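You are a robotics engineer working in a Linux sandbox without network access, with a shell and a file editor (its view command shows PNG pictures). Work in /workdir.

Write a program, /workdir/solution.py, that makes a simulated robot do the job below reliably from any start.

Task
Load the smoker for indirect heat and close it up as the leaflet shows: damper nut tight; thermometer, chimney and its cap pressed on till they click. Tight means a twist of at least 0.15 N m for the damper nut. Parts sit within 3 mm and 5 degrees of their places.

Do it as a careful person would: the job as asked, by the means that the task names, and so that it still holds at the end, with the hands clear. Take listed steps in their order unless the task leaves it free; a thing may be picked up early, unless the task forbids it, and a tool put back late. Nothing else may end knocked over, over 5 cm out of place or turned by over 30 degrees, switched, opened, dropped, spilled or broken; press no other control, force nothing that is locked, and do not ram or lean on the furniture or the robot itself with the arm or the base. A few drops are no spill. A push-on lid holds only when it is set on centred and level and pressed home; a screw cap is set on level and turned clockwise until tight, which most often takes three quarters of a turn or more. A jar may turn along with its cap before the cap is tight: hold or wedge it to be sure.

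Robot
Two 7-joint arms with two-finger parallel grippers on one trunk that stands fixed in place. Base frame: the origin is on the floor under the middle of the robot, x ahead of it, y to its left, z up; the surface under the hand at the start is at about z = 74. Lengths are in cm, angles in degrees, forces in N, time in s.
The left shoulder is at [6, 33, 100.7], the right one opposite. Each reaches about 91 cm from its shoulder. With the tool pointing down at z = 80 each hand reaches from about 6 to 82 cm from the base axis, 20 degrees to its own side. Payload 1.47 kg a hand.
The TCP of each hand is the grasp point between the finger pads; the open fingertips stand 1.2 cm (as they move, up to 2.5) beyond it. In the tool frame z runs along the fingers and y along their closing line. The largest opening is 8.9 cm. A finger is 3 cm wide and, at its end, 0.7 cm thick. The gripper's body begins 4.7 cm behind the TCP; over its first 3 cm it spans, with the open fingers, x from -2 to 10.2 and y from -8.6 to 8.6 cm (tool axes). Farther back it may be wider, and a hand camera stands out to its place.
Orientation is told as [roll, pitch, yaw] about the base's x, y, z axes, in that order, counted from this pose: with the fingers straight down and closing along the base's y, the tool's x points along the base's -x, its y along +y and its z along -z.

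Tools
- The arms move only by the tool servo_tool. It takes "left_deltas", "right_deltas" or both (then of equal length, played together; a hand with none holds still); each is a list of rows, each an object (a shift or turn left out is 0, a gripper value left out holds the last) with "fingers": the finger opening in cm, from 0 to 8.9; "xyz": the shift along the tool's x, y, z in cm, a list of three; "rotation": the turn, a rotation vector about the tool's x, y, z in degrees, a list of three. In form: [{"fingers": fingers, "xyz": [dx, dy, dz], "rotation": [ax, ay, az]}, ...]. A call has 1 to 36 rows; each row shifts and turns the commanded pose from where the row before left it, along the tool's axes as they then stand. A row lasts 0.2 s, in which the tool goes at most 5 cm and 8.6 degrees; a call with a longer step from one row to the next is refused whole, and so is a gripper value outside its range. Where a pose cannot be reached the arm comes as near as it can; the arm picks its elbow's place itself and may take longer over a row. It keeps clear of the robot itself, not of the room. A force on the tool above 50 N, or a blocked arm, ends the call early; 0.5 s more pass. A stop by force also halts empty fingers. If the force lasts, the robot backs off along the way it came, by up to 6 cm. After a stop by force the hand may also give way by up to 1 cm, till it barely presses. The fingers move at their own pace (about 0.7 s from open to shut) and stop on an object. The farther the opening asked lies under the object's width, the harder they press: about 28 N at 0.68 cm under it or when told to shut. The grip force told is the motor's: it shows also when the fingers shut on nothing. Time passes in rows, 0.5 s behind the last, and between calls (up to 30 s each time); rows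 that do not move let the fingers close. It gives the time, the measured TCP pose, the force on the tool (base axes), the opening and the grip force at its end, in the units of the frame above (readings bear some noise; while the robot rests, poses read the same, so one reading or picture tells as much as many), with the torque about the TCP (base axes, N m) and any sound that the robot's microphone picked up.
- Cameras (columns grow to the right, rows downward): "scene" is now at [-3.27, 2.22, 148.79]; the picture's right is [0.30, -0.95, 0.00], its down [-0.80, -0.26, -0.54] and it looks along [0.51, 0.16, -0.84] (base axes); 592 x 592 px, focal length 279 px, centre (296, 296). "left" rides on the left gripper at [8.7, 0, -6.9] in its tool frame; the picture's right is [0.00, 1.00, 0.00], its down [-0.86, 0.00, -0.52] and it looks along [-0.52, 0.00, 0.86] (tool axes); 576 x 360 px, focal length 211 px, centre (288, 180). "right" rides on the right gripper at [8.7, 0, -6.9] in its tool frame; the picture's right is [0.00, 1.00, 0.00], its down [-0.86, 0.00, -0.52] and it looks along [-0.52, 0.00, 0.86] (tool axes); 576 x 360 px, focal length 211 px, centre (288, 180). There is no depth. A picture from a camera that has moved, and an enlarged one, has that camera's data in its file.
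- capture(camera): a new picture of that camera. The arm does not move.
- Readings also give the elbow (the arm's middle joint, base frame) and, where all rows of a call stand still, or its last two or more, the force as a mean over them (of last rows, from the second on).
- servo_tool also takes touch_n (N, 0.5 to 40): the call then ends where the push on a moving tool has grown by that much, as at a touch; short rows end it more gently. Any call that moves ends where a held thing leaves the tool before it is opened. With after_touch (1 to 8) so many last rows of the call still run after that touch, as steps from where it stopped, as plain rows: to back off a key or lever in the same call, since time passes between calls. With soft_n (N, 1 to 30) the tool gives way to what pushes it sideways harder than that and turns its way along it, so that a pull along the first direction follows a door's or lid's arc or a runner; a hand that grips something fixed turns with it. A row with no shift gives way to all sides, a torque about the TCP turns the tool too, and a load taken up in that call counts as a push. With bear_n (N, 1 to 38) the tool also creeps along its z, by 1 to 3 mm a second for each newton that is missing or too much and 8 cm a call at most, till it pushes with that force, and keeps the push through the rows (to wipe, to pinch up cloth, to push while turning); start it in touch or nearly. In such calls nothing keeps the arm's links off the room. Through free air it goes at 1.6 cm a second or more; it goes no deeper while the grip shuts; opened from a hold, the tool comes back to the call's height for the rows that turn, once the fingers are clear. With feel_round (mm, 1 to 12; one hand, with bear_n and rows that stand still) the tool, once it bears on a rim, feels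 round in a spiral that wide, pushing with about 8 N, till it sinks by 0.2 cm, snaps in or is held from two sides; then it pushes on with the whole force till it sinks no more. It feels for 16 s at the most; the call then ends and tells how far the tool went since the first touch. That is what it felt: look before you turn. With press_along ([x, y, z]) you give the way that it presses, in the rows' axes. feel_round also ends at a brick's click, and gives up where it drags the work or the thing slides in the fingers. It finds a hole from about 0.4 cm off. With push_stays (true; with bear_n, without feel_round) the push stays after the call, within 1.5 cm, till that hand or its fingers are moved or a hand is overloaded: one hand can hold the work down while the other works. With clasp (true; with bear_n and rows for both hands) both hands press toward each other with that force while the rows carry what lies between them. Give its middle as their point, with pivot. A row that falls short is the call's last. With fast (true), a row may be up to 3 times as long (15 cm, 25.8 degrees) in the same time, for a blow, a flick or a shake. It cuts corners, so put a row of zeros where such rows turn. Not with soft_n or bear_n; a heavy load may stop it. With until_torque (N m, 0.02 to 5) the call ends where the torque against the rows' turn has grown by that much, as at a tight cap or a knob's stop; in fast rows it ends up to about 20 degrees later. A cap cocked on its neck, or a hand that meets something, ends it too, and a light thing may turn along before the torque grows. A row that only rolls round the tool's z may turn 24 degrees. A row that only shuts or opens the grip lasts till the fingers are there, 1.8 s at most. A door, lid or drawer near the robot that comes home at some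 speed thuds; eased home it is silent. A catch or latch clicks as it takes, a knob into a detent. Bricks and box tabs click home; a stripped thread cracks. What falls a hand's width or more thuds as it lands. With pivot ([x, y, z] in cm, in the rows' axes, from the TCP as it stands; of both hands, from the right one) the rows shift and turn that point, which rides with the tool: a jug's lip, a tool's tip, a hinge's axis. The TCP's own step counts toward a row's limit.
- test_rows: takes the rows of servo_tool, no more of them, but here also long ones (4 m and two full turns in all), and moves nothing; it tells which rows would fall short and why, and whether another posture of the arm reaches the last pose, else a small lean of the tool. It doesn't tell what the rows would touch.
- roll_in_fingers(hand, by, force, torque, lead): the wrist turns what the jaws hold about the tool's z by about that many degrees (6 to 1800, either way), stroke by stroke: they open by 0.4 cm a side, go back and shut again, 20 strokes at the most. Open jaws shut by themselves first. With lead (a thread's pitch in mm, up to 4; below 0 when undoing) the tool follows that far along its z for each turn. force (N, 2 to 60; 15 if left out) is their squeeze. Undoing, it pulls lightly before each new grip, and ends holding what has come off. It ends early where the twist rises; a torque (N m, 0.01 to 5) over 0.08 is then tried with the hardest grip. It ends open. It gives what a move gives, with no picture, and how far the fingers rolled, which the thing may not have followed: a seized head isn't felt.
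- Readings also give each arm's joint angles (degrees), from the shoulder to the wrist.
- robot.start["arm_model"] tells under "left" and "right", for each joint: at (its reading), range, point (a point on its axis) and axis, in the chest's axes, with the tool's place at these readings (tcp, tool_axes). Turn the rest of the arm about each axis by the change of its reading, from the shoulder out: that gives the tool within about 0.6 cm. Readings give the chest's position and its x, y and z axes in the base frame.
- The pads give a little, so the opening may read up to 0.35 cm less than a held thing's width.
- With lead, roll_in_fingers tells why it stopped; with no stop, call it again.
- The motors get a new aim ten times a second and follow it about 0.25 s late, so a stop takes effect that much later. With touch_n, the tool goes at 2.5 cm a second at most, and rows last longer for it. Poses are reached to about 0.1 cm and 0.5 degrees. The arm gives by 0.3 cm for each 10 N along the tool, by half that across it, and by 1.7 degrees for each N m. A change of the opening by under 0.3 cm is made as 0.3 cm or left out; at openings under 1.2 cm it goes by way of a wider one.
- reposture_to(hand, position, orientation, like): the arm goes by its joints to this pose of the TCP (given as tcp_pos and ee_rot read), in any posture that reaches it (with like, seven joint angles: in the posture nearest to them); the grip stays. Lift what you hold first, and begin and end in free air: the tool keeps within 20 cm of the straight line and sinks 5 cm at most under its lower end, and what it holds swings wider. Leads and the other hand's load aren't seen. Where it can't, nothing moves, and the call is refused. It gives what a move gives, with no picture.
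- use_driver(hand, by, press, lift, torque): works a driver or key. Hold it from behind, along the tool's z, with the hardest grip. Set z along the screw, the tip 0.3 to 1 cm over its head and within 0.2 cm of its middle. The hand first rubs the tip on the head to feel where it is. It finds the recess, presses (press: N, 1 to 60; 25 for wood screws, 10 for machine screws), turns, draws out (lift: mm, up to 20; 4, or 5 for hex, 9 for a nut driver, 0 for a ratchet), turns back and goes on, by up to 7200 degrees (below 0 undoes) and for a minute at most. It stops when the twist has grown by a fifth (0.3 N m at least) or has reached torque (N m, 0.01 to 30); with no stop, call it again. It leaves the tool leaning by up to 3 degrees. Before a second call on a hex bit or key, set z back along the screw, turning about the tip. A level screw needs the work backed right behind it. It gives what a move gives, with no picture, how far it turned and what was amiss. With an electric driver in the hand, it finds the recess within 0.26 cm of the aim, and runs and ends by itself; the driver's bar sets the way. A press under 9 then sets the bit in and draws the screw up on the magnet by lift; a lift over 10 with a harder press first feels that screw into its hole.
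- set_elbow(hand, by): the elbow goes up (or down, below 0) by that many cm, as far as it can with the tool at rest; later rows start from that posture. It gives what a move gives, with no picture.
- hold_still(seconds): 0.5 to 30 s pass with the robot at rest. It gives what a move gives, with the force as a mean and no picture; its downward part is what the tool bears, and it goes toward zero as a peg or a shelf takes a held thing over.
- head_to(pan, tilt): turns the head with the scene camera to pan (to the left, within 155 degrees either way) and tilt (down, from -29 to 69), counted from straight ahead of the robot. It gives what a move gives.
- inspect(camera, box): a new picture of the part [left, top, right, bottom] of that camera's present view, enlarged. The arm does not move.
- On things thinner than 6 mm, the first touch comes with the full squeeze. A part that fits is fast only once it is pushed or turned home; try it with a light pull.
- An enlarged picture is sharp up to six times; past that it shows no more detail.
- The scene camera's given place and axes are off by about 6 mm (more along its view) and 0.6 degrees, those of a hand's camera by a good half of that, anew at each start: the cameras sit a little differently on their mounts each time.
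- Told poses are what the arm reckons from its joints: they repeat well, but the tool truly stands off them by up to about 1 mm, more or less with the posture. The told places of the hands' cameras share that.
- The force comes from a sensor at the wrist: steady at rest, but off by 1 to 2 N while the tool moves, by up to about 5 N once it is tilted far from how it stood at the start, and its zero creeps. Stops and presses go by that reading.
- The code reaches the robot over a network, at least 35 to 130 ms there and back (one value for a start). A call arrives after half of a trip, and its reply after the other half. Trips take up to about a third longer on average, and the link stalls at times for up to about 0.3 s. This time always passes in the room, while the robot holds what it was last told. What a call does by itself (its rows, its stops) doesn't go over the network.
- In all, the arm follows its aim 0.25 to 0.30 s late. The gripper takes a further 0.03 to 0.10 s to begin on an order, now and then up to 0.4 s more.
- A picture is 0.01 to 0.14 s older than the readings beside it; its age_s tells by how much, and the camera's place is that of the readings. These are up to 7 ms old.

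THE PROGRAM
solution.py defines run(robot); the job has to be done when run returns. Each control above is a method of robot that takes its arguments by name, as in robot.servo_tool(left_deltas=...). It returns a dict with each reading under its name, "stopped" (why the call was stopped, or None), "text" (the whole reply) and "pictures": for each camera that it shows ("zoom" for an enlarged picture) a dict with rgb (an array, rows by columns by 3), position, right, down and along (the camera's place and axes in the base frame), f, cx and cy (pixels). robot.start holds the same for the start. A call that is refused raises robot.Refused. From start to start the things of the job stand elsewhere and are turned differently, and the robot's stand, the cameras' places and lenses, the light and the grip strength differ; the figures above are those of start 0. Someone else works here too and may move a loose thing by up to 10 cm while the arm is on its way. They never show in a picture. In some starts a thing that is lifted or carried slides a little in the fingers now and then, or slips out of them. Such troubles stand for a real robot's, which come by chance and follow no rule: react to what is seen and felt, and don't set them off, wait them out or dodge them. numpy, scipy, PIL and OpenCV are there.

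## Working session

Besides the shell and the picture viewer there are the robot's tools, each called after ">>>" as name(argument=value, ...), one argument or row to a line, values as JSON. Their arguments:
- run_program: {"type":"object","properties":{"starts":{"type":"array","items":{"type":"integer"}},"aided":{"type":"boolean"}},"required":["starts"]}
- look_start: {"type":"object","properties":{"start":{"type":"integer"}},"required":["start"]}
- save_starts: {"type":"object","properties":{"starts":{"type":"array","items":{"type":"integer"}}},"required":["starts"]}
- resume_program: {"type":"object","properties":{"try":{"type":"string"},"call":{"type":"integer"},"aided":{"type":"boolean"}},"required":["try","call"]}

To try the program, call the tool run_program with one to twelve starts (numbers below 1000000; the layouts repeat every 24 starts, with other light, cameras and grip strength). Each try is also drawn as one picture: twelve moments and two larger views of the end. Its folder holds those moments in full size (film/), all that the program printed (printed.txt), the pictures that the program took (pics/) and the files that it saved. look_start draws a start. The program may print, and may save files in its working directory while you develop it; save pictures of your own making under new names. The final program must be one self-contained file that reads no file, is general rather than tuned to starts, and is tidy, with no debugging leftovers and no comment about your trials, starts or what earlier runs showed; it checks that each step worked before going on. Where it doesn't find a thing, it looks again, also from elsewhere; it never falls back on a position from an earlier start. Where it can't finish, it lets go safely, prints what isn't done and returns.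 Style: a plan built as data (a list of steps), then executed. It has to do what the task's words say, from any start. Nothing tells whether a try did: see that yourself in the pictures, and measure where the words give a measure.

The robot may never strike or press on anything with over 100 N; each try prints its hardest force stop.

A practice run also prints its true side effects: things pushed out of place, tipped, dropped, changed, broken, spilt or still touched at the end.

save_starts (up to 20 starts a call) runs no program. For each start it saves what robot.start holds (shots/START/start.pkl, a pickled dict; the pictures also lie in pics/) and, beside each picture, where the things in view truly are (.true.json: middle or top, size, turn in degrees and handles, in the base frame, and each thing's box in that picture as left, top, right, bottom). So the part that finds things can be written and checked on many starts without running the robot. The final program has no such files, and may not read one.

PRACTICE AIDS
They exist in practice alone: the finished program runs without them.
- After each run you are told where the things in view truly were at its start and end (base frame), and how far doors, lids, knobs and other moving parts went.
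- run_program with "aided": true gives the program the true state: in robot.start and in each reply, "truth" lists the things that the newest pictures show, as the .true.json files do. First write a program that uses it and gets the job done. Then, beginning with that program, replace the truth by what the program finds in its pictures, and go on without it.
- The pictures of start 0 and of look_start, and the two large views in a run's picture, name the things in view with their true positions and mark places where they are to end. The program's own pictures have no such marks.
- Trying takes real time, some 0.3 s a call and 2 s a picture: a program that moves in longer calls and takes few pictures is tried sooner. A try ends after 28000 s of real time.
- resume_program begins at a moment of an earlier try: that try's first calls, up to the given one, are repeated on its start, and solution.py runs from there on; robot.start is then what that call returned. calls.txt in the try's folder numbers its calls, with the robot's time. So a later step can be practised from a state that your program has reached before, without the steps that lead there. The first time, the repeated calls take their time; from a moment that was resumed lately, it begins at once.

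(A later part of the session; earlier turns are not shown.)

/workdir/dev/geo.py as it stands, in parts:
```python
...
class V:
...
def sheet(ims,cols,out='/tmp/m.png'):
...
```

View /tmp/m.png

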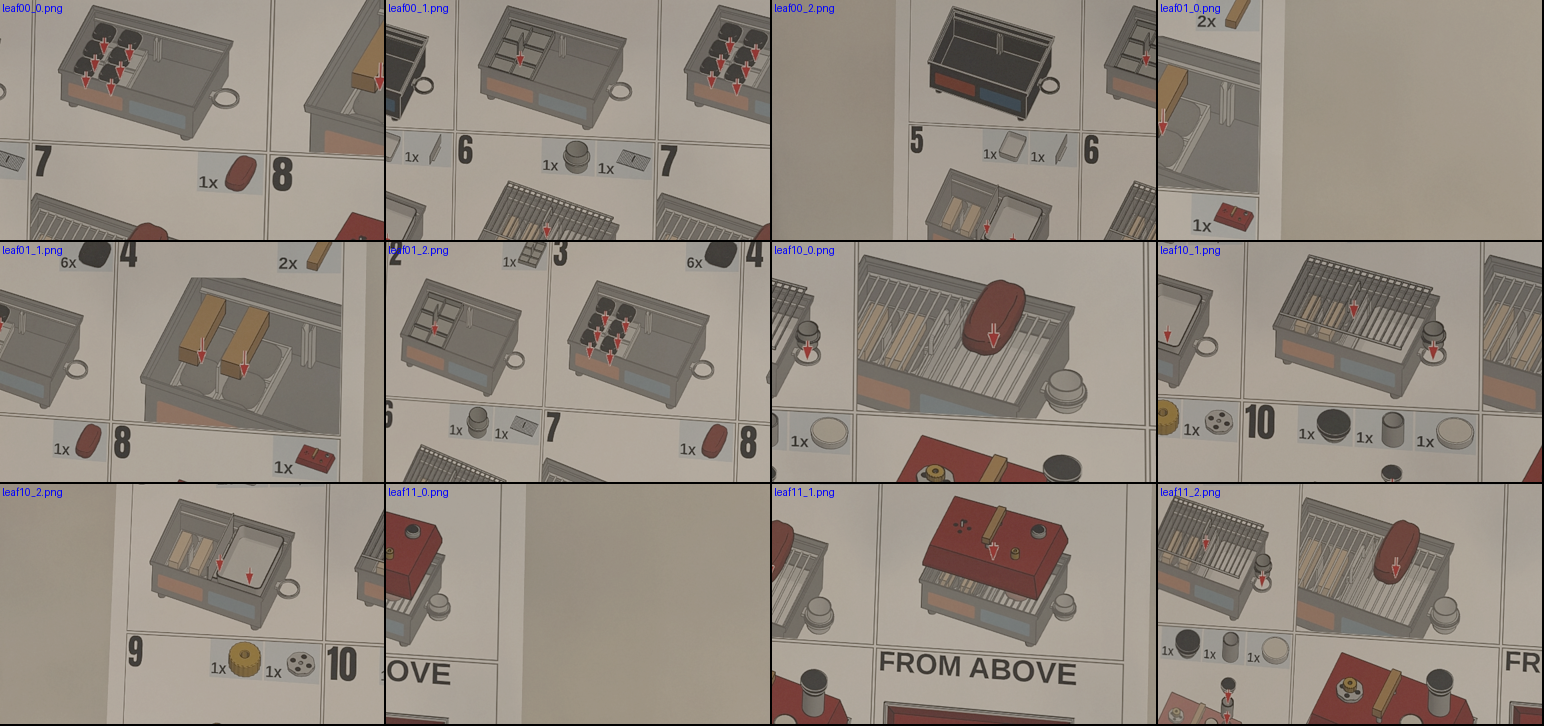

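```bash
cd /workdir; ls; ls dev runs
```

```text
dev
pics
runs
shots
solution.py
start0
dev:
base0.py
fit.py
geo.py
m_box.py
m_lid.py
m_rest.py
mont.py
par_box.pkl
smalltruth.py

runs:
002_start1
003_start0
004_start0
005_start0
006_start0
007_start0
007_start1
007_start10
007_start11
007_start2
007_start3
007_start4
007_start5
007_start6
007_start7
007_start8
007_start9
008_start0
009_start0
```

```bash
cd /workdir/dev; cat base0.py geo.py fit.py mont.py
```

```text
import numpy as np, cv2, time, pickle
from PIL import Image
from scipy.spatial.transform import Rotation as Rot
R0=np.diag([-1.,1,-1])
def rpy(r,p,y): return Rot.from_euler('xyz',[r,p,y],degrees=True).as_matrix()@R0
def Rz(a): return Rot.from_euler('z',a,degrees=True).as_matrix()
def Ry(a): return Rot.from_euler('y',a,degrees=True).as_matrix()
def Rx(a): return Rot.from_euler('x',a,degrees=True).as_matrix()
class B:
    def __init__(s,robot):
        s.r=robot; s.last=robot.start; s.n=0; s.log={}
    def pose(s,h): return np.array(s.last[h+'_tcp_pos'],float), rpy(*s.last[h+'_ee_rot'])
    def rows(s,h,p,R,step=4.,ast=8.,fingers=None):
        p0,Ra=s.pose(h); p=np.array(p,float)
        rv=Rot.from_matrix(Ra.T@R).as_rotvec(degrees=True)
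        n=int(max(1,np.ceil(np.linalg.norm(p-p0)/step),np.ceil(np.linalg.norm(rv)/ast)))
        out=[];Rc=Ra
        for i in range(n):
            row={'xyz':(Rc.T@(p-p0)/n).tolist(),'rotation':(rv/n).tolist()}
            if fingers is not None: row['fingers']=fingers
            out.append(row); Rc=Rc@Rot.from_rotvec(rv/n,degrees=True).as_matrix()
        return out
    def servo(s,h,rows,**k):
        s.last=s.r.servo_tool(**{h+'_deltas':rows},**k); return s.last
    def go(s,h,p,R,step=4.,ast=8.,fingers=None,**k):
        rows=s.rows(h,p,R,step,ast,fingers)
        for i in range(0,len(rows),36): r=s.servo(h,rows[i:i+36],**k)
        q,Rq=s.pose(h)
        print('go',h,np.round(p,2),'err',np.round(q-p,2),np.round(Rot.from_matrix(R.T@Rq).as_rotvec(degrees=True),2),'J',r[h+'_joint angles'],'F',r[h+'_contact_force'],r['stopped'],'t',r['time_s'])
        return r
    def snap(s,cam,name,box=None):
        if box is None: r=s.r.capture(camera=cam); p=r['pictures'][cam]
        else: r=s.r.inspect(camera=cam,box=box); p=r['pictures']['zoom']
        Image.fromarray(p['rgb']).save(name+'.png')
        d={k:v for k,v in p.items()}
        d['truth']=r.get('truth'); d['tcp']={h:(s.last[h+'_tcp_pos'],s.last[h+'_ee_rot'],s.last[h+'_grip_width']) for h in('left','right')}
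        pickle.dump(d,open(name+'.pkl','wb'))
        return d
CAMP=np.array([8.7,0,-6.9])
def cam_pose(target,dist,yaw,elev):
    """tool pose whose camera looks at target from dist, heading yaw, elev degrees below the horizon"""
    R=Rz(yaw)@Ry(elev-58.8)@R0
    al=R@np.array([-0.518,0,0.855])
    c=np.array(target,float)-dist*al
    return c-R@CAMP,R
def quiet(b,f='log.txt'):
    import sys; sys.stdout=open(f,'w',buffering=1)
def zoom_on(b,h,pt,half,name):
    d=b.snap(h,name)
    v=np.array(pt)-d['position']; z=v@d['along']
    u=d['cx']+d['f']*(v@d['right'])/z; w=d['cy']+d['f']*(v@d['down'])/z
    hh=min(max(d['f']*half/z,30),180); hw=hh*1.6
    u=np.clip(u,hw,576-hw); w=np.clip(w,hh,360-hh)
    return b.snap(h,name+'z',[int(u-hw),int(w-hh),int(u+hw),int(w+hh)])
import numpy as np, cv2, pickle
from scipy.spatial import ConvexHull
from scipy.spatial.transform import Rotation as Rot
from PIL import Image, ImageDraw
R0=np.diag([-1.,1,-1])
def rpy(r,p,y): return Rot.from_euler('xyz',[r,p,y],degrees=True).as_matrix()@R0
def pose(xyz=(0,0,0),yaw=0,R=None):
    T=np.eye(4); T[:3,3]=xyz; T[:3,:3]=Rot.from_euler('z',yaw,degrees=True).as_matrix() if R is None else R; return T
def twist(v):
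    return pose(v[:3],R=Rot.from_rotvec(v[3:6],degrees=True).as_matrix())
def ap(T,P): return np.asarray(P)@T[:3,:3].T+T[:3,3]
inv=np.linalg.inv
class V:
    def __init__(s,f,delta=None):
        d=pickle.load(open(f,'rb')) if isinstance(f,str) else f
        s.d=d; s.rgb=d['rgb']; s.f=d['f']; s.c=np.array([d['cx'],d['cy']])-.5
        R=Rot.from_matrix(np.array([d['right'],d['down'],d['along']]).T).as_matrix()
        s.told=pose(d['position'],R=R); s.T=s.told if delta is None else s.told@twist(delta); s.name=f if isinstance(f,str) else ''
        s.hand=None
        for h,(t,e,w) in d.get('tcp',{}).items():
            if np.linalg.norm(np.array(t)-d['position'])<12: s.hand=h; s.tool=pose(t,R=rpy(*e)); s.width=w
        s.img=s.rgb.astype(np.float32)
    def proj(s,P,T=None):
        Q=ap(inv(s.T if T is None else T),P); return s.f*Q[...,:2]/Q[...,2:]+s.c
    def ray(s,uv):
        uv=np.asarray(uv,float); d=np.concatenate([(uv-s.c)/s.f,np.ones(uv.shape[:-1]+(1,))],-1); return d@s.T[:3,:3].T
    def onz(s,uv,z):
        d=s.ray(uv); return s.T[:3,3]+d*((z-s.T[2,3])/d[...,2:])
    def ortho(s,T,xr,yr,ppc):
        """picture on the z=0 plane of frame T: x to the right, y up"""
        x=np.arange(xr[0],xr[1],1/ppc); y=np.arange(yr[1],yr[0],-1/ppc)
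        P=np.stack([*np.meshgrid(x,y),np.zeros((len(y),len(x)))],-1)
        uv=s.proj(ap(T,P)).astype(np.float32)
        return cv2.remap(s.rgb,uv[...,0],uv[...,1],cv2.INTER_CUBIC)
def ruled(im,xr,yr,ppc,gamma=.7,step=1):
    im=Image.fromarray((255*(im/255.)**gamma).astype(np.uint8)).convert('RGBA'); o=Image.new('RGBA',im.size); D=ImageDraw.Draw(o)
    for x in np.arange(np.ceil(xr[0]/step)*step,xr[1],step):
        u=(x-xr[0])*ppc; D.line([(u,0),(u,im.height)],fill=(0,255,255,50)); D.text((u+1,0),f'{x:g}',fill=(255,255,0,255))
    for y in np.arange(np.ceil(yr[0]/step)*step,yr[1],step):
        v=(yr[1]-y)*ppc; D.line([(0,v),(im.width,v)],fill=(0,255,255,50)); D.text((0,v),f'{y:g}',fill=(255,255,0,255))
    return Image.alpha_composite(im,o).convert('RGB')
def sheet(ims,cols,out='/tmp/m.png'):
    ims=[Image.fromarray(i) if isinstance(i,np.ndarray) else i for i in ims]
    rows=[ims[i:i+cols] for i in range(0,len(ims),cols)]
    W=Image.new('RGB',(max(sum(i.width+2 for i in r) for r in rows),sum(max(i.height for i in r)+2 for r in rows))); y=0
    for r in rows:
        x=0
        for i in r: W.paste(i,(x,y)); x+=i.width+2
        y+=max(i.height for i in r)+2
    W.save(out)
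from geo import *
from scipy.ndimage import gaussian_filter1d
def box(x0,x1,y0,y1,z0,z1): return np.array([[x,y,z] for x in(x0,x1) for y in(y0,y1) for z in(z0,z1)],float)
def rect(hx,hy,z,cx=0,cy=0): return np.array([[cx+a*hx,cy+b*hy,z] for a in(-1,1) for b in(-1,1)],float)
def lathe(prof,x=0,y=0,n=32,ph=0):
    a=np.arange(n)*2*np.pi/n+np.radians(ph)
    return np.vstack([np.c_[x+r*np.cos(a),y+r*np.sin(a),np.full(n,z)] for r,z in prof])
def cyl(r,z0,z1,x=0,y=0,n=32,ph=0): return lathe([(r,z0),(r,z1)],x,y,n,ph)
def dot(r,z,x=0,y=0): return lathe([(r,z),(r*.5,z-.01)],x,y,24)
class Shape:
    def __init__(s,solids,spacing=.4,crease=38):
        s.V=np.vstack(solids); s.planes=[]; rows=[]; off=0
        for k,v in enumerate(solids):
            h=ConvexHull(v); eq=h.equations
            s.planes.append(eq[np.unique(np.round(eq,4),axis=0,return_index=True)[1]])
            for i,(tri,nb) in enumerate(zip(h.simplices,h.neighbors)):
                for c in range(3):
                    j=nb[c]; cos=eq[i,:3]@eq[j,:3]
                    if j<i or cos>.99995: continue
                    a,b=np.delete(tri,c); n=max(1,round(np.linalg.norm(v[a]-v[b])/spacing))
                    for q in range(n): rows.append([a+off,b+off,(q+.5)/n,*eq[i,:3],*eq[j,:3],cos<np.cos(np.radians(crease)),k])
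            off+=len(v)
        r=np.array(rows); s.ia=r[:,0].astype(int); s.ib=r[:,1].astype(int); s.fr=r[:,2:3]; s.n1=r[:,3:6]; s.n2=r[:,6:9]; s.sharp=r[:,9]>0; s.sol=r[:,10].astype(int)
        s.P=s.pts(s.V); D=s.V[s.ib]-s.V[s.ia]; s.D=D/np.linalg.norm(D,axis=1,keepdims=True)
    def pts(s,V,idx=slice(None)): return V[s.ia[idx]]*(1-s.fr[idx])+V[s.ib[idx]]*s.fr[idx]
    def hides(s,P,eye,eps=.02):
        out=np.zeros(len(P),bool)
        for pl in s.planes:
            a=P@pl[:,:3].T+pl[:,3]+eps; b=pl[:,:3]@eye+pl[:,3]+eps
            with np.errstate(all='ignore'): t=a/(a-b)
            lo=np.where(a>0,np.where(b>=0,9,t),0).max(1); hi=np.where((a<=0)&(b>0),t,1).min(1)
            out|=lo<hi
        return out
    def visible(s,eye):
        v=eye-s.P; f1=(v*s.n1).sum(1)>0; f2=(v*s.n2).sum(1)>0
        idx=np.flatnonzero((f1!=f2)|(s.sharp&f1&f2))
        return idx[~s.hides(s.P[idx],eye)]
def match(v,P,D,T,reach,sig=1.0):
    uv=v.proj(P,T); t=v.proj(P+.01*D,T)-uv; t/=np.linalg.norm(t,axis=1,keepdims=True)+1e-9; n=np.c_[-t[:,1],t[:,0]]
    L=int(reach+4); s=np.arange(-L,L+.1,.5)
    G=(uv[:,None,None]+s[None,:,None,None]*n[:,None,None]+np.array([-2,-1,0,1,2.])[None,None,:,None]*t[:,None,None]).astype(np.float32).reshape(len(P),-1,2)
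    prof=cv2.remap(np.sqrt(v.img)*16,G[...,0],G[...,1],cv2.INTER_LINEAR,borderMode=cv2.BORDER_REPLICATE).reshape(len(P),len(s),5,3).mean(2)
    g=np.linalg.norm(gaussian_filter1d(prof,2*sig,axis=1,order=1),axis=2)*2
    pk=np.zeros_like(g,bool); pk[:,1:-1]=(g[:,1:-1]>g[:,:-2])&(g[:,1:-1]>=g[:,2:])
    sc=pk*g/(g+4)*np.exp(-.5*(s/(reach*.6))**2)*(abs(s)<=reach)
    i=np.clip(sc.argmax(1),1,len(s)-2); k=np.arange(len(P))
    a,b,c=g[k,i-1],g[k,i],g[k,i+1]; o=s[i]+.5*np.clip(.5*(a-c)/(a-2*b+c-1e-9),-1,1)
    H,W=v.rgb.shape[:2]; ins=(uv[:,0]>3)&(uv[:,0]<W-4)&(uv[:,1]>3)&(uv[:,1]<H-4)
    return uv+o[:,None]*n,n,(sc.max(1)>0)*b**2/(b**2+9)*ins,ins
def solve(items,par,free,deltas,reaches=(.5,.3,.2,.12,.08,.06),prior=None,per_view=0,verbose=True):
    """items: [(model(par)->solids, pose(par)->T, views, spacing)]; par: dict; camera deltas are par['L0'..'L5'] / 'R0'.."""
    par=dict(par); free=list(free)
    for h in 'LR':
        for i in range(6): par.setdefault(f'{h}{i}',deltas[h][i])
    def camT(v,p):
        T=v.told@twist([p[v.hand[0].upper()+str(i)] for i in range(6)])
        if v.key+'0' in p: T=T@twist([p[v.key+str(i)] for i in range(6)])
        return T
    for _,_,vs,_ in items:
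        for v in vs:
            v.key='v'+str(np.round(v.told[:3,3],0))
            if per_view and v.key+'0' not in par:
                for i in range(6): par[v.key+str(i)]=0.; free.append(v.key+str(i))
    for reach in reaches:
        obs=[]
        for m,(mod,po,vs,sp) in enumerate(items):
            S=Shape(mod(par),sp); T=po(par)
            for v in vs:
                C=camT(v,par); idx=S.visible(ap(inv(T),C[:3,3])); P=ap(T,S.P[idx]); z=ap(inv(C),P)[:,2]
                q,n,w,ins=match(v,P,S.D[idx]@T[:3,:3].T,C,max(reach*v.f/np.median(z),1.5)); k=w>.1
                if k.any(): obs.append((m,S,v,idx[k],q[k],n[k],w[k],z[k]/v.f))
        def res(p):
            Vs=[np.vstack(it[0](p)) for it in items]; Ts=[it[1](p) for it in items]
            return np.concatenate([((v.proj(ap(Ts[m],S.pts(Vs[m],idx)),camT(v,p))-q)*n).sum(1)*sc for m,S,v,idx,q,n,w,sc in obs])
        W=np.concatenate([o[6] for o in obs]); r0=res(par)
        J=np.stack([(res({**par,k:par[k]+.002})-r0)/.002 for k in free],1)
        x=np.zeros(len(free)); lam=np.array([1/per_view**2*.02**2*20*(1 if k[-1] in '012' else .3) if k.startswith('v[') else 0 for k in free]); cur=np.array([par[k] for k in free])
        for it in range(8):
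            r=r0+J@x; w=W/(1+(r/(reach*.3))**2)**2
            x=-np.linalg.solve(J.T@(J*w[:,None])+np.diag(lam+.02),J.T@(w*r0)+lam*cur)
        for k,d in zip(free,x): par[k]+=d
    if verbose: print('n',len(r),'med',np.median(abs(r)).round(4),' '.join(f'{k}={par[k]:.2f}' for k in free if not k.startswith('v[')))
    for _,_,vs,_ in items:
        for v in vs: v.T=camT(v,par)
    return par
def overlay(v,shapes,gamma=.6,scale=1,crop=None):
    im=cv2.resize((255*(v.rgb/255.)**gamma).astype(np.uint8),None,fx=scale,fy=scale,interpolation=cv2.INTER_CUBIC); allp=[]
    for S,T in shapes:
        idx=S.visible(ap(inv(T),v.T[:3,3])); uv=(v.proj(ap(T,S.P[idx]))+.5)*scale-.5; allp.append(uv)
        for u in uv:
            if abs(u).max()<5000: cv2.circle(im,tuple(np.round(u*16).astype(int)),10,(0,255,0),-1,cv2.LINE_AA,4)
    if crop:
        uv=np.vstack(allp); a=np.maximum(uv.min(0)-crop,0).astype(int); b=(uv.max(0)+crop).astype(int); im=im[a[1]:b[1],a[0]:b[0]]
    return im
def tri(views,uvs):
    A=np.zeros((3,3)); b=np.zeros(3)
    for v,uv in zip(views,uvs):
        d=v.ray(uv); d/=np.linalg.norm(d); M=np.eye(3)-np.outer(d,d); A+=M; b+=M@v.T[:3,3]
    return np.linalg.solve(A,b)
import sys
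from PIL import Image, ImageDraw
import numpy as np
def mont(files,out,cols=2,scale=1.0,gamma=1.0):
    ims=[Image.open(f).convert('RGB') for f in files]
    w=max(i.width for i in ims); h=max(i.height for i in ims)
    w=int(w*scale); h=int(h*scale)
    W=Image.new('RGB',(w*cols,h*((len(ims)+cols-1)//cols)))
    for k,(f,im) in enumerate(zip(files,ims)):
        im=im.resize((int(im.width*scale),int(im.height*scale)),Image.LANCZOS)
        if gamma!=1: im=Image.fromarray((255*(np.asarray(im)/255.)**gamma).astype(np.uint8))
        ImageDraw.Draw(im).text((3,3),'/'.join(f.split('/')[-2:])[-34:],fill=(255,255,0))
        W.paste(im,((k%cols)*w,(k//cols)*h))
    W.save(out)
if __name__=='__main__':
    mont(sys.argv[4:],'/tmp/m.png',int(sys.argv[1]),float(sys.argv[2]),float(sys.argv[3]))
```

```bash
cd /workdir/dev; cat m_lid.py m_box.py m_rest.py smalltruth.py; ls ../runs/009_start0 ../runs/007_start0
```

```text
from fit import *
import glob,json
d='runs/008_start0/'
def lid(p):
    H=p['H']
    S=[np.vstack([rect(p['bx'],p['by'],0),rect(p['bx'],p['by'],p['sk']),rect(p['tx'],p['ty'],H)])]
    S+=[dot(p['hr'],H+.03,p['sx']+a*p['hd'],b*p['hd']) for a,b in((1,0),(-1,0),(0,1),(0,-1))]
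    S+=[lathe([(p['sr'],H),(p['sr'],H+p['sh']-.08),(p['sr']-.08,H+p['sh'])],p['sx'],0,16)]
    S+=[lathe([(p['kr'],H),(p['kr'],H+p['kh']-.06),(p['kr']-.06,H+p['kh'])],p['kx'],p['ky']),dot(p['ki'],H+p['kh']+.03,p['kx'],p['ky'])]
    S+=[lathe([(p['cr'],H),(p['cr'],H+p['ch']-.15),(p['cr2'],H+p['ch'])],p['cx'],p['cy']),dot(p['ci'],H+p['ch']+.03,p['cx'],p['cy'])]
    S+=[box(-p['gx'],p['gx'],-p['gy'],p['gy'],p['g0'],p['g1'])]
    return S
lv=[V(f) for f in sorted(glob.glob(d+'Ll*z.pkl'))]
par=dict(sk=.6,x=52.2,y=44.9,yaw=-93,z=74,H=6.4,bx=13.5,by=9,tx=12.3,ty=7.8,hr=.55,sx=-7.5,hd=1.6,sr=.3,sh=2.2,kr=.9,kh=2.2,kx=6.5,ky=-4,ki=.35,cr=1.65,cr2=1.5,ch=1.4,cx=8.6,cy=4,ci=1.35,gx=.9,gy=5,g0=8.8,g1=10.4)
po=lambda p:pose([p['x'],p['y'],p['z']],p['yaw'])
D={'L':[0]*6,'R':[0]*6}
if __name__=='__main__':
    par=solve([(lid,po,lv,.3)],par,['x','y','yaw','H','tx','ty']+[f'L{i}' for i in range(6)],D,(.6,.5,.4,.3))
    fr=[k for k in par if k not in('z','bx','by') and not k.startswith('R')]
    par=solve([(lid,po,lv,.3)],par,fr,D)
    par=solve([(lid,po,lv,.3)],par,fr+['bx','by'],D,(.1,.06,.05),per_view=.06)
    for k in par:
        if k.startswith('v[') and k.endswith('0'): print(k,[round(par[k[:-1]+str(i)],3) for i in range(3)])
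    S=Shape(lid(par),.3)
    sheet([overlay(v,[(S,po(par))]) for v in lv if any(n in v.name for n in('Ll4z','Ll4s','Ll4c','Ll4t','Ll0z','Ll2z'))],3)
from fit import *
import glob,json
import m_lid
d='runs/008_start0/'
def ringwall(prof):
    """four mitred walls from (half x, half y, z) corners of the cross-section"""
    out=[]
    for s in(1,-1):
        out.append(np.array([[s*a,t*b,z] for a,b,z in prof for t in(1,-1)]))
        out.append(np.array([[t*a,s*b,z] for a,b,z in prof for t in(1,-1)]))
    return out
def fbox(p):
    W=lambda o,z:(p['ox']-o,p['oy']-o,z)
    S=ringwall([W(0,p['l0']),W(0,p['top']),W(p['t1'],p['top']),W(p['t2'],p['l1']),W(p['t2'],p['l0'])])
    S+=ringwall([W(p['w0'],p['b0']),W(p['w0'],p['wt']),W(p['w1'],p['wt']),W(p['w1'],p['b0'])])
    ix,iy=p['ox']-p['w1'],p['oy']-p['w1']
    S+=[box(-ix,ix,-iy,iy,p['b0'],p['fl'])]
    for s in(1,-1):
        S+=[box(-p['rx'],p['rx'],s*p['ry'],s*iy,p['r0'],p['r1'])]
        for t in(1,-1):
            S+=[np.array([[t*x+p['gc'],s*y,z] for y in(p['gy'],iy) for x,z in((p['g0'],p['fl']),(p['g1'],p['fl']),(p['g1'],p['gt']),(p['g2'],p['gt']),(p['g0'],p['gm']))])]
    S+=[cyl(p['Rr'],p['R0_'],p['R1_'],p['Rx'],0),dot(p['Ri'],p['R1_']+.03,p['Rx'],0)]
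    return S
bv=[V(f) for f in sorted(glob.glob(d+'[LR]b*z.pkl'))+[d+'Rr0z.pkl']]
bv+=[V('runs/006_start0/ring_bz.pkl'),V('runs/005_start0/ring_az.pkl')]
par=dict(X=50.6,Y=12.95,Yaw=-90,ox=14.05,oy=9.55,top=12.3,l0=10.7,l1=11.8,t1=.2,t2=.45,w0=.55,w1=.82,wt=11.3,b0=2.8,fl=3.2,rx=13.2,ry=8.1,r0=9.1,r1=9.4,gc=0,gy=7.3,g0=.2,g1=.6,g2=.45,gt=8.7,gm=8.1,Rr=2.5,Ri=2.1,R0_=6.4,R1_=7,Rx=16.2)
po=lambda p:pose([p['X'],p['Y'],74],p['Yaw'])
D={'L':[.02,-.08,0,-.05,.07,.2],'R':[0]*6}
if __name__=='__main__':
    cam=[h+str(i) for h in'LR' for i in range(6)]
    par=solve([(fbox,po,bv,.4)],par,['X','Y','Yaw']+cam,D,(.5,.4,.3,.2))
    S=Shape(fbox(par),.25)
    sheet([overlay(v,[(S,po(par))],.45) for v in bv if any(n in v.name for n in('Lb2c3','Lb0c1','Lb4g1','Lb2g0','Rb2z','ring_b','ring_a','Rb0z','Lb6c2'))],3)
from fit import *
from m_box import ringwall
import glob
d='runs/008_start0/'; d5='runs/005_start0/'; d6='runs/006_start0/'
D={'L':[.13,.02,-.04,.02,-.12,.43],'R':[.14,.08,-.11,.07,-.13,.62]}
G=lambda *p:[V(f) for q in p for f in sorted(glob.glob(q+'z.pkl'))]
po=lambda p:pose([p['x'],p['y'],p['z']],p['yaw'])@twist([0,0,0,p.get('rx',0),p.get('ry',0),0])
def rrect(hx,hy,r,z):
    a=np.radians(np.arange(0,91,15)); return np.vstack([np.c_[sx*(hx-r+r*np.cos(a)),sy*(hy-r+r*np.sin(a)),a*0+z] for sx in(1,-1) for sy in(1,-1)])
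def sup(a,b,c,e1,e2,n=24):
    f=lambda t,e:np.sign(t)*abs(t)**e; u=np.arange(n)*2*np.pi/n; P=[]
    for v in np.radians([-80,-60,-40,-20,0,20,40,60,80]): P.append(np.c_[a*f(np.cos(v),e1)*f(np.cos(u),e2),b*f(np.cos(v),e1)*f(np.sin(u),e2),u*0+c+c*f(np.sin(v),e1)])
    return np.vstack(P)
def basket(p):
    S=ringwall([(5.4-o,7.75-o,z) for o in(0,p['w']) for z in(0,p['h'])])+[box(-5.3,5.3,-7.6,7.6,0,p['fl'])]
    S+=[box(-p['d'],p['d'],-7.5,7.5,0,p['h2'])]+[box(-5.2,5.2,s*p['dy']-p['d'],s*p['dy']+p['d'],0,p['h2']) for s in(1,-1)]
    return S+[box(-p['tx'],p['tx'],-p['ty'],p['ty'],1,p['th'])]
def pan(p): return [np.vstack([rrect(p['a'],p['b'],p['r'],p['h']),rrect(p['a0'],p['b0'],p['r0'],0)]),np.vstack([rrect(p['a']-p['w'],p['b']-p['w'],p['r']-p['w'],p['h']+.03),rrect(2,2,1,p['h'])])]
def baffle(p): return [box(-p['t'],p['t'],-p['b'],p['b'],p['z0'],p['h']),box(-p['fx'],p['fx'],-p['fy'],p['fy'],0,p['fz'])]
def rod(a,b,r):
    a,b=np.array(a,float),np.array(b,float); u=(b-a)/np.linalg.norm(b-a); e=np.cross(u,[0,0,1] if abs(u[2])<.9 else [1,0,0]); e/=np.linalg.norm(e); t=np.arange(12)*np.pi/6
    c=r*(np.outer(np.cos(t),e)+np.outer(np.sin(t),np.cross(u,e))); return np.vstack([a+c,b+c])
def grate(p):
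    S=[rod([i*p['s'],-p['y1'],p['z1']],[i*p['s'],p['y1'],p['z1']],p['r1']) for i in range(-9,10)]
    S+=[rod([-p['a'],s*p['b'],p['z2']],[p['a'],s*p['b'],p['z2']],p['r2']) for s in(1,-1)]
    return S+[rod([0,-p['hy']+.7,p['hz']],[0,p['hy']-.7,p['hz']],p['hr'])]+[rod([0,s*p['hy'],.3],[0,s*p['hy'],p['hz']-.7],p['hr']) for s in(1,-1)]
M={
'basket':(basket,dict(x=30.15,y=60.4,z=74,yaw=-84.3,w=.3,h=2.2,fl=.3,d=.15,h2=1.8,dy=2.53,tx=.15,ty=1.8,th=6),G(d+'Lk?',d5+'bas_*'),.3,()),
'briq':(lambda p:[sup(p['a'],p['a'],p['c'],p['e1'],p['e2'])],dict(x=29.25,y=33.8,z=74,yaw=15,a=2.1,c=1.4,e1=.6,e2=.5),G(d+'Lq?',d5+'briq_*'),.3,()),
'stick':(lambda p:[box(-p['a'],p['a'],-p['b'],p['b'],0,p['h'])],dict(x=29.85,y=8.1,z=74,yaw=1,a=1.15,b=4.45,h=2.35),G(d+'Rs?'),.3,()),
'meat':(lambda p:[sup(p['a'],p['b'],p['c'],p['e1'],p['e2'])],dict(x=29.05,y=-7.7,z=74,yaw=11,a=2.85,b=6,c=2,e1=.7,e2=.6),G(d+'Rm?',d5+'baf_*'),.3,()),
'baffle':(baffle,dict(x=36.25,y=-7.3,z=74,yaw=4,t=.13,b=8,z0=0,h=6.4,fx=1.3,fy=4.5,fz=.3),G(d+'Rf?',d5+'baf_*'),.3,('z0',)),
'pan':(pan,dict(x=32.95,y=-25.1,z=74,yaw=-1,a=5.4,b=7.75,r=1.2,h=4.2,a0=5,b0=7.3,r0=1,w=.15),G(d+'Rp?',d5+'pan_*'),.3,()),
'grate':(grate,dict(x=49.35,y=-21.7,z=74,yaw=-89,s=1.42,y1=8.3,z1=.25,r1=.15,a=13,b=8.35,z2=.2,r2=.2,hy=3,hz=3.5,hr=.3),G(d+'Rgg?',d+'Rgh?',d5+'grate_*'),.6,('y1',)),
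'cup':(lambda p:[cyl(p['r'],0,p['h']),cyl(p['R'],p['a'],p['b']),dot(p['ri'],p['h']+.03)],dict(x=64.75,y=14.3,z=74,yaw=0,r=2,h=4.5,R=2.4,a=2.2,b=2.5,ri=1.85),G(d+'Lu?',d5+'far_a',d+'Lb2g0',d+'Lb4g0'),.3,('yaw',)),
'damper':(lambda p:[cyl(p['r'],0,p['h'],n=12,ph=p['ph'])]+[dot(p['hr'],p['h']+.03,a*p['hd'],b*p['hd']) for a,b in((1,0),(-1,0),(0,1),(0,-1))]+[dot(p['ri'],p['h']+.03)],dict(x=75.85,y=-7.5,z=74,yaw=-65,r=2.6,h=.8,ph=0,hr=.55,hd=1.6,ri=.38),G(d+'Rd0',d6+'dam_?'),.3,()),
'nut':(lambda p:[cyl(p['r'],p['a'],p['h']),cyl(p['r0'],0,p['a']),dot(p['ri'],p['h']+.03)],dict(x=75.85,y=8.6,z=74,yaw=0,r=1.25,h=1.6,a=.4,r0=.8,ri=.3),G(d+'[LR]n?',d6+'cap_b'),.3,('yaw',)),
'thermo':(lambda p:[cyl(p['r'],p['a'],p['b']),cyl(p['R'],p['b'],p['h']),cyl(p['rs'],0,p['a'],n=12),dot(p['ri'],p['h']+.03)],dict(x=67.35,y=-22.8,z=74,yaw=0,r=1.9,a=1.7,b=2.85,R=2,h=3.05,rs=.25,ri=1.8),G(d6+'th_?',d5+'rack_*'),.3,('yaw',)),
'cap':(lambda p:[cyl(p['r0'],0,p['a']),cyl(p['r1'],p['a'],p['b']),cyl(p['r2'],p['b'],p['c']),lathe([(p['R'],p['c']),(p['R'],p['d']),(p['rt'],p['h'])])],dict(x=65.35,y=-10.8,z=74.8,yaw=0,r0=1.6,a=.8,r1=1.9,b=1.0,r2=1.2,c=1.9,R=2.3,d=2.5,rt=.4,h=3.5),G(d6+'cap_?',d5+'rack_*',d5+'ring_a'),.3,('yaw',)),
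'pipe':(lambda p:[cyl(p['r'],-p['h'],p['h']),dot(p['ri'],p['h']+.03),dot(p['ri'],p['h']+.03)*[1,1,-1]],dict(x=75.75,y=44.2,z=75.9,yaw=-37,ry=90,r=1.9,h=2.8,ri=1.65),G(d+'Lp?',d5+'far_b'),.3,('ry',)),
'board':(lambda p:[box(-p['a'],p['a'],-p['b'],p['b'],0,p['h']),cyl(p['r'],0,p['H'],p['x1']),cyl(p['r2'],0,p['h2'],p['x2'],n=12),cyl(p['r2'],0,p['h2'],p['x3'],n=12)],dict(x=63.75,y=-22.1,z=74,yaw=-94,a=12,b=2.5,h=.8,r=.9,H=3,x1=3,r2=.25,h2=1.8,x2=-3,x3=-9),G(d6+'th_?',d6+'cap_?',d5+'rack_*',d5+'grate_a'),.3,()),
}
if __name__=='__main__':
    import sys; ims=[]
    for n in sys.argv[1:]:
        mod,par,vs,sp,fix=M[n]; print(n,end=' ')
        par=solve([(mod,po,vs,sp)],par,['x','y'],D,(.4,.25),verbose=False)
        par=solve([(mod,po,vs,sp)],par,[k for k in M[n][1] if k not in fix+('z',)],D,(.3,.2,.15,.1,.07),per_view=.04)
        S=Shape(mod(par),.25)
        for v in (vs[0],vs[1],vs[-1]):
            im=overlay(v,[(S,po(par))],.6,1.5,20); s=min(290/max(im.shape[1],1),230/max(im.shape[0],1))
            if im.size: ims.append(cv2.resize(im,None,fx=s,fy=s,interpolation=cv2.INTER_AREA))
    sheet(ims,6)
# cup, nut, thermometer, pipe, cap : x,y,z,yaw
S={0:[(64.7,14.3,76.2,72),(75.8,8.6,74.8,-53),(67.3,-22.8,75.5,-116),(75.7,44.2,75.9,53),(65.3,-10.8,76.6,73)],
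1:[(80.6,14.4,76.2,-132),(69.8,19.1,74.8,46),(75.4,-14.5,75.5,48),(47.8,36.0,75.9,125),(80.6,-25.4,75.8,-66)],
2:[(72.3,38.8,76.2,120),(75.1,19.9,74.8,22),(73.7,-13.7,75.5,123),(88.0,48.2,75.9,-116),(81.2,-27.2,75.8,130)],
3:[(77.9,39.5,76.2,168),(71.8,-28.9,74.8,-135),(68.9,-21.2,75.2,87),(66.5,2.8,75.9,-78),(80.0,-26.6,75.8,42)],
4:[(70.7,47.9,76.2,4),(57.7,-40.2,75.0,144),(66.5,-38.2,75.5,34),(60.3,40.4,75.9,70),(78.6,-20.5,75.8,34)],
5:[(68.6,38.7,76.2,-6),(70.8,-33.8,74.8,-73),(67.1,-6.1,75.5,-142),(65.0,20.7,75.9,-153),(74.1,-19.3,75.8,131)],
6:[(62.5,28.7,76.2,149),(71.8,-9.5,74.8,134),(58.1,-8.8,76.3,155),(59.3,8.6,75.9,-18),(74.6,-21.6,75.8,33)],
7:[(67.6,30.4,76.2,-171),(61.2,-25.0,75.2,-83),(66.5,-9.6,76.3,16),(75.5,37.1,75.9,-34),(73.5,-7.5,75.8,0)],
8:[(66.6,39.1,76.2,157),(80.2,-7.0,74.8,1),(66.0,-15.5,76.3,34),(69.1,55.3,75.9,24),(79.3,-22.4,75.8,-145)],
9:[(84.0,38.0,76.2,26),(72.2,9.8,74.8,-34),(72.6,-8.7,75.2,-102),(72.9,51.5,75.9,74),(79.7,-29.4,75.8,154)],
10:[(79.0,37.8,76.2,18),(69.5,-2.2,74.8,-160),(74.1,-31.4,75.5,36),(72.6,26.7,75.9,-102),(73.5,-11.8,75.8,-75)],
11:[(74.3,16.6,76.2,75),(75.0,2.6,74.8,111),(75.8,-32.5,75.5,-2),(85.1,31.8,75.9,-37),(70.5,-39.4,76.2,99)]}
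../runs/007_start0:
L1.pkl
L1.png
L1_00.pkl
L1_00.png
L1_01.pkl
L1_01.png
L1_10.pkl
L1_10.png
L1_11.pkl
L1_11.png
R1.pkl
R1.png
R1_00.pkl
R1_00.png
R1_01.pkl
R1_01.png
R1_10.pkl
R1_10.png
R1_11.pkl
R1_11.png
R2.pkl
R2.png
R2_00.pkl
R2_00.png
R2_01.pkl
R2_01.png
R2_10.pkl
R2_10.png
R2_11.pkl
R2_11.png
calls.txt
film
film.png
log.txt
pics
printed.txt
sc.pkl
sc.png
sc0.pkl
sc0.png
sc1.pkl
sc1.png
solution.py
truth.json

../runs/009_start0:
away.pkl
away.png
calls.txt
film
film.png
l.pkl
l.png
leaf00.pkl
leaf00.png
leaf00_0.pkl
leaf00_0.png
leaf00_1.pkl
leaf00_1.png
leaf00_2.pkl
leaf00_2.png
leaf01.pkl
leaf01.png
leaf01_0.pkl
leaf01_0.png
leaf01_1.pkl
leaf01_1.png
leaf01_2.pkl
leaf01_2.png
leaf10.pkl
leaf10.png
leaf10_0.pkl
leaf10_0.png
leaf10_1.pkl
leaf10_1.png
leaf10_2.pkl
leaf10_2.png
leaf11.pkl
leaf11.png
leaf11_0.pkl
leaf11_0.png
leaf11_1.pkl
leaf11_1.png
leaf11_2.pkl
leaf11_2.png
log.txt
pics
printed.txt
r.pkl
r.png
solution.py
```

View /workdir/start0/pics/000_scene.png

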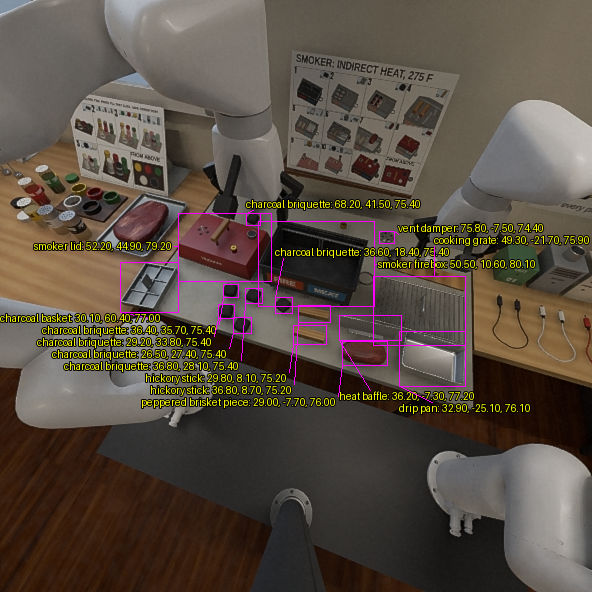

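```bash
cd /workdir; cat > /tmp/a.py <<'E'
import sys; sys.path.insert(0,'dev')
from geo import *
ims=[]
for n in ['leaf00_1','leaf00_0','leaf01_1','leaf10_2','leaf10_1','leaf10_0']:
    v=V('runs/009_start0/'+n+'.pkl'); ims.append(v.rgb[::-1,::-1].copy())
sheet(ims,2)
E
python /tmp/a.py
```

```text
(no output)
```

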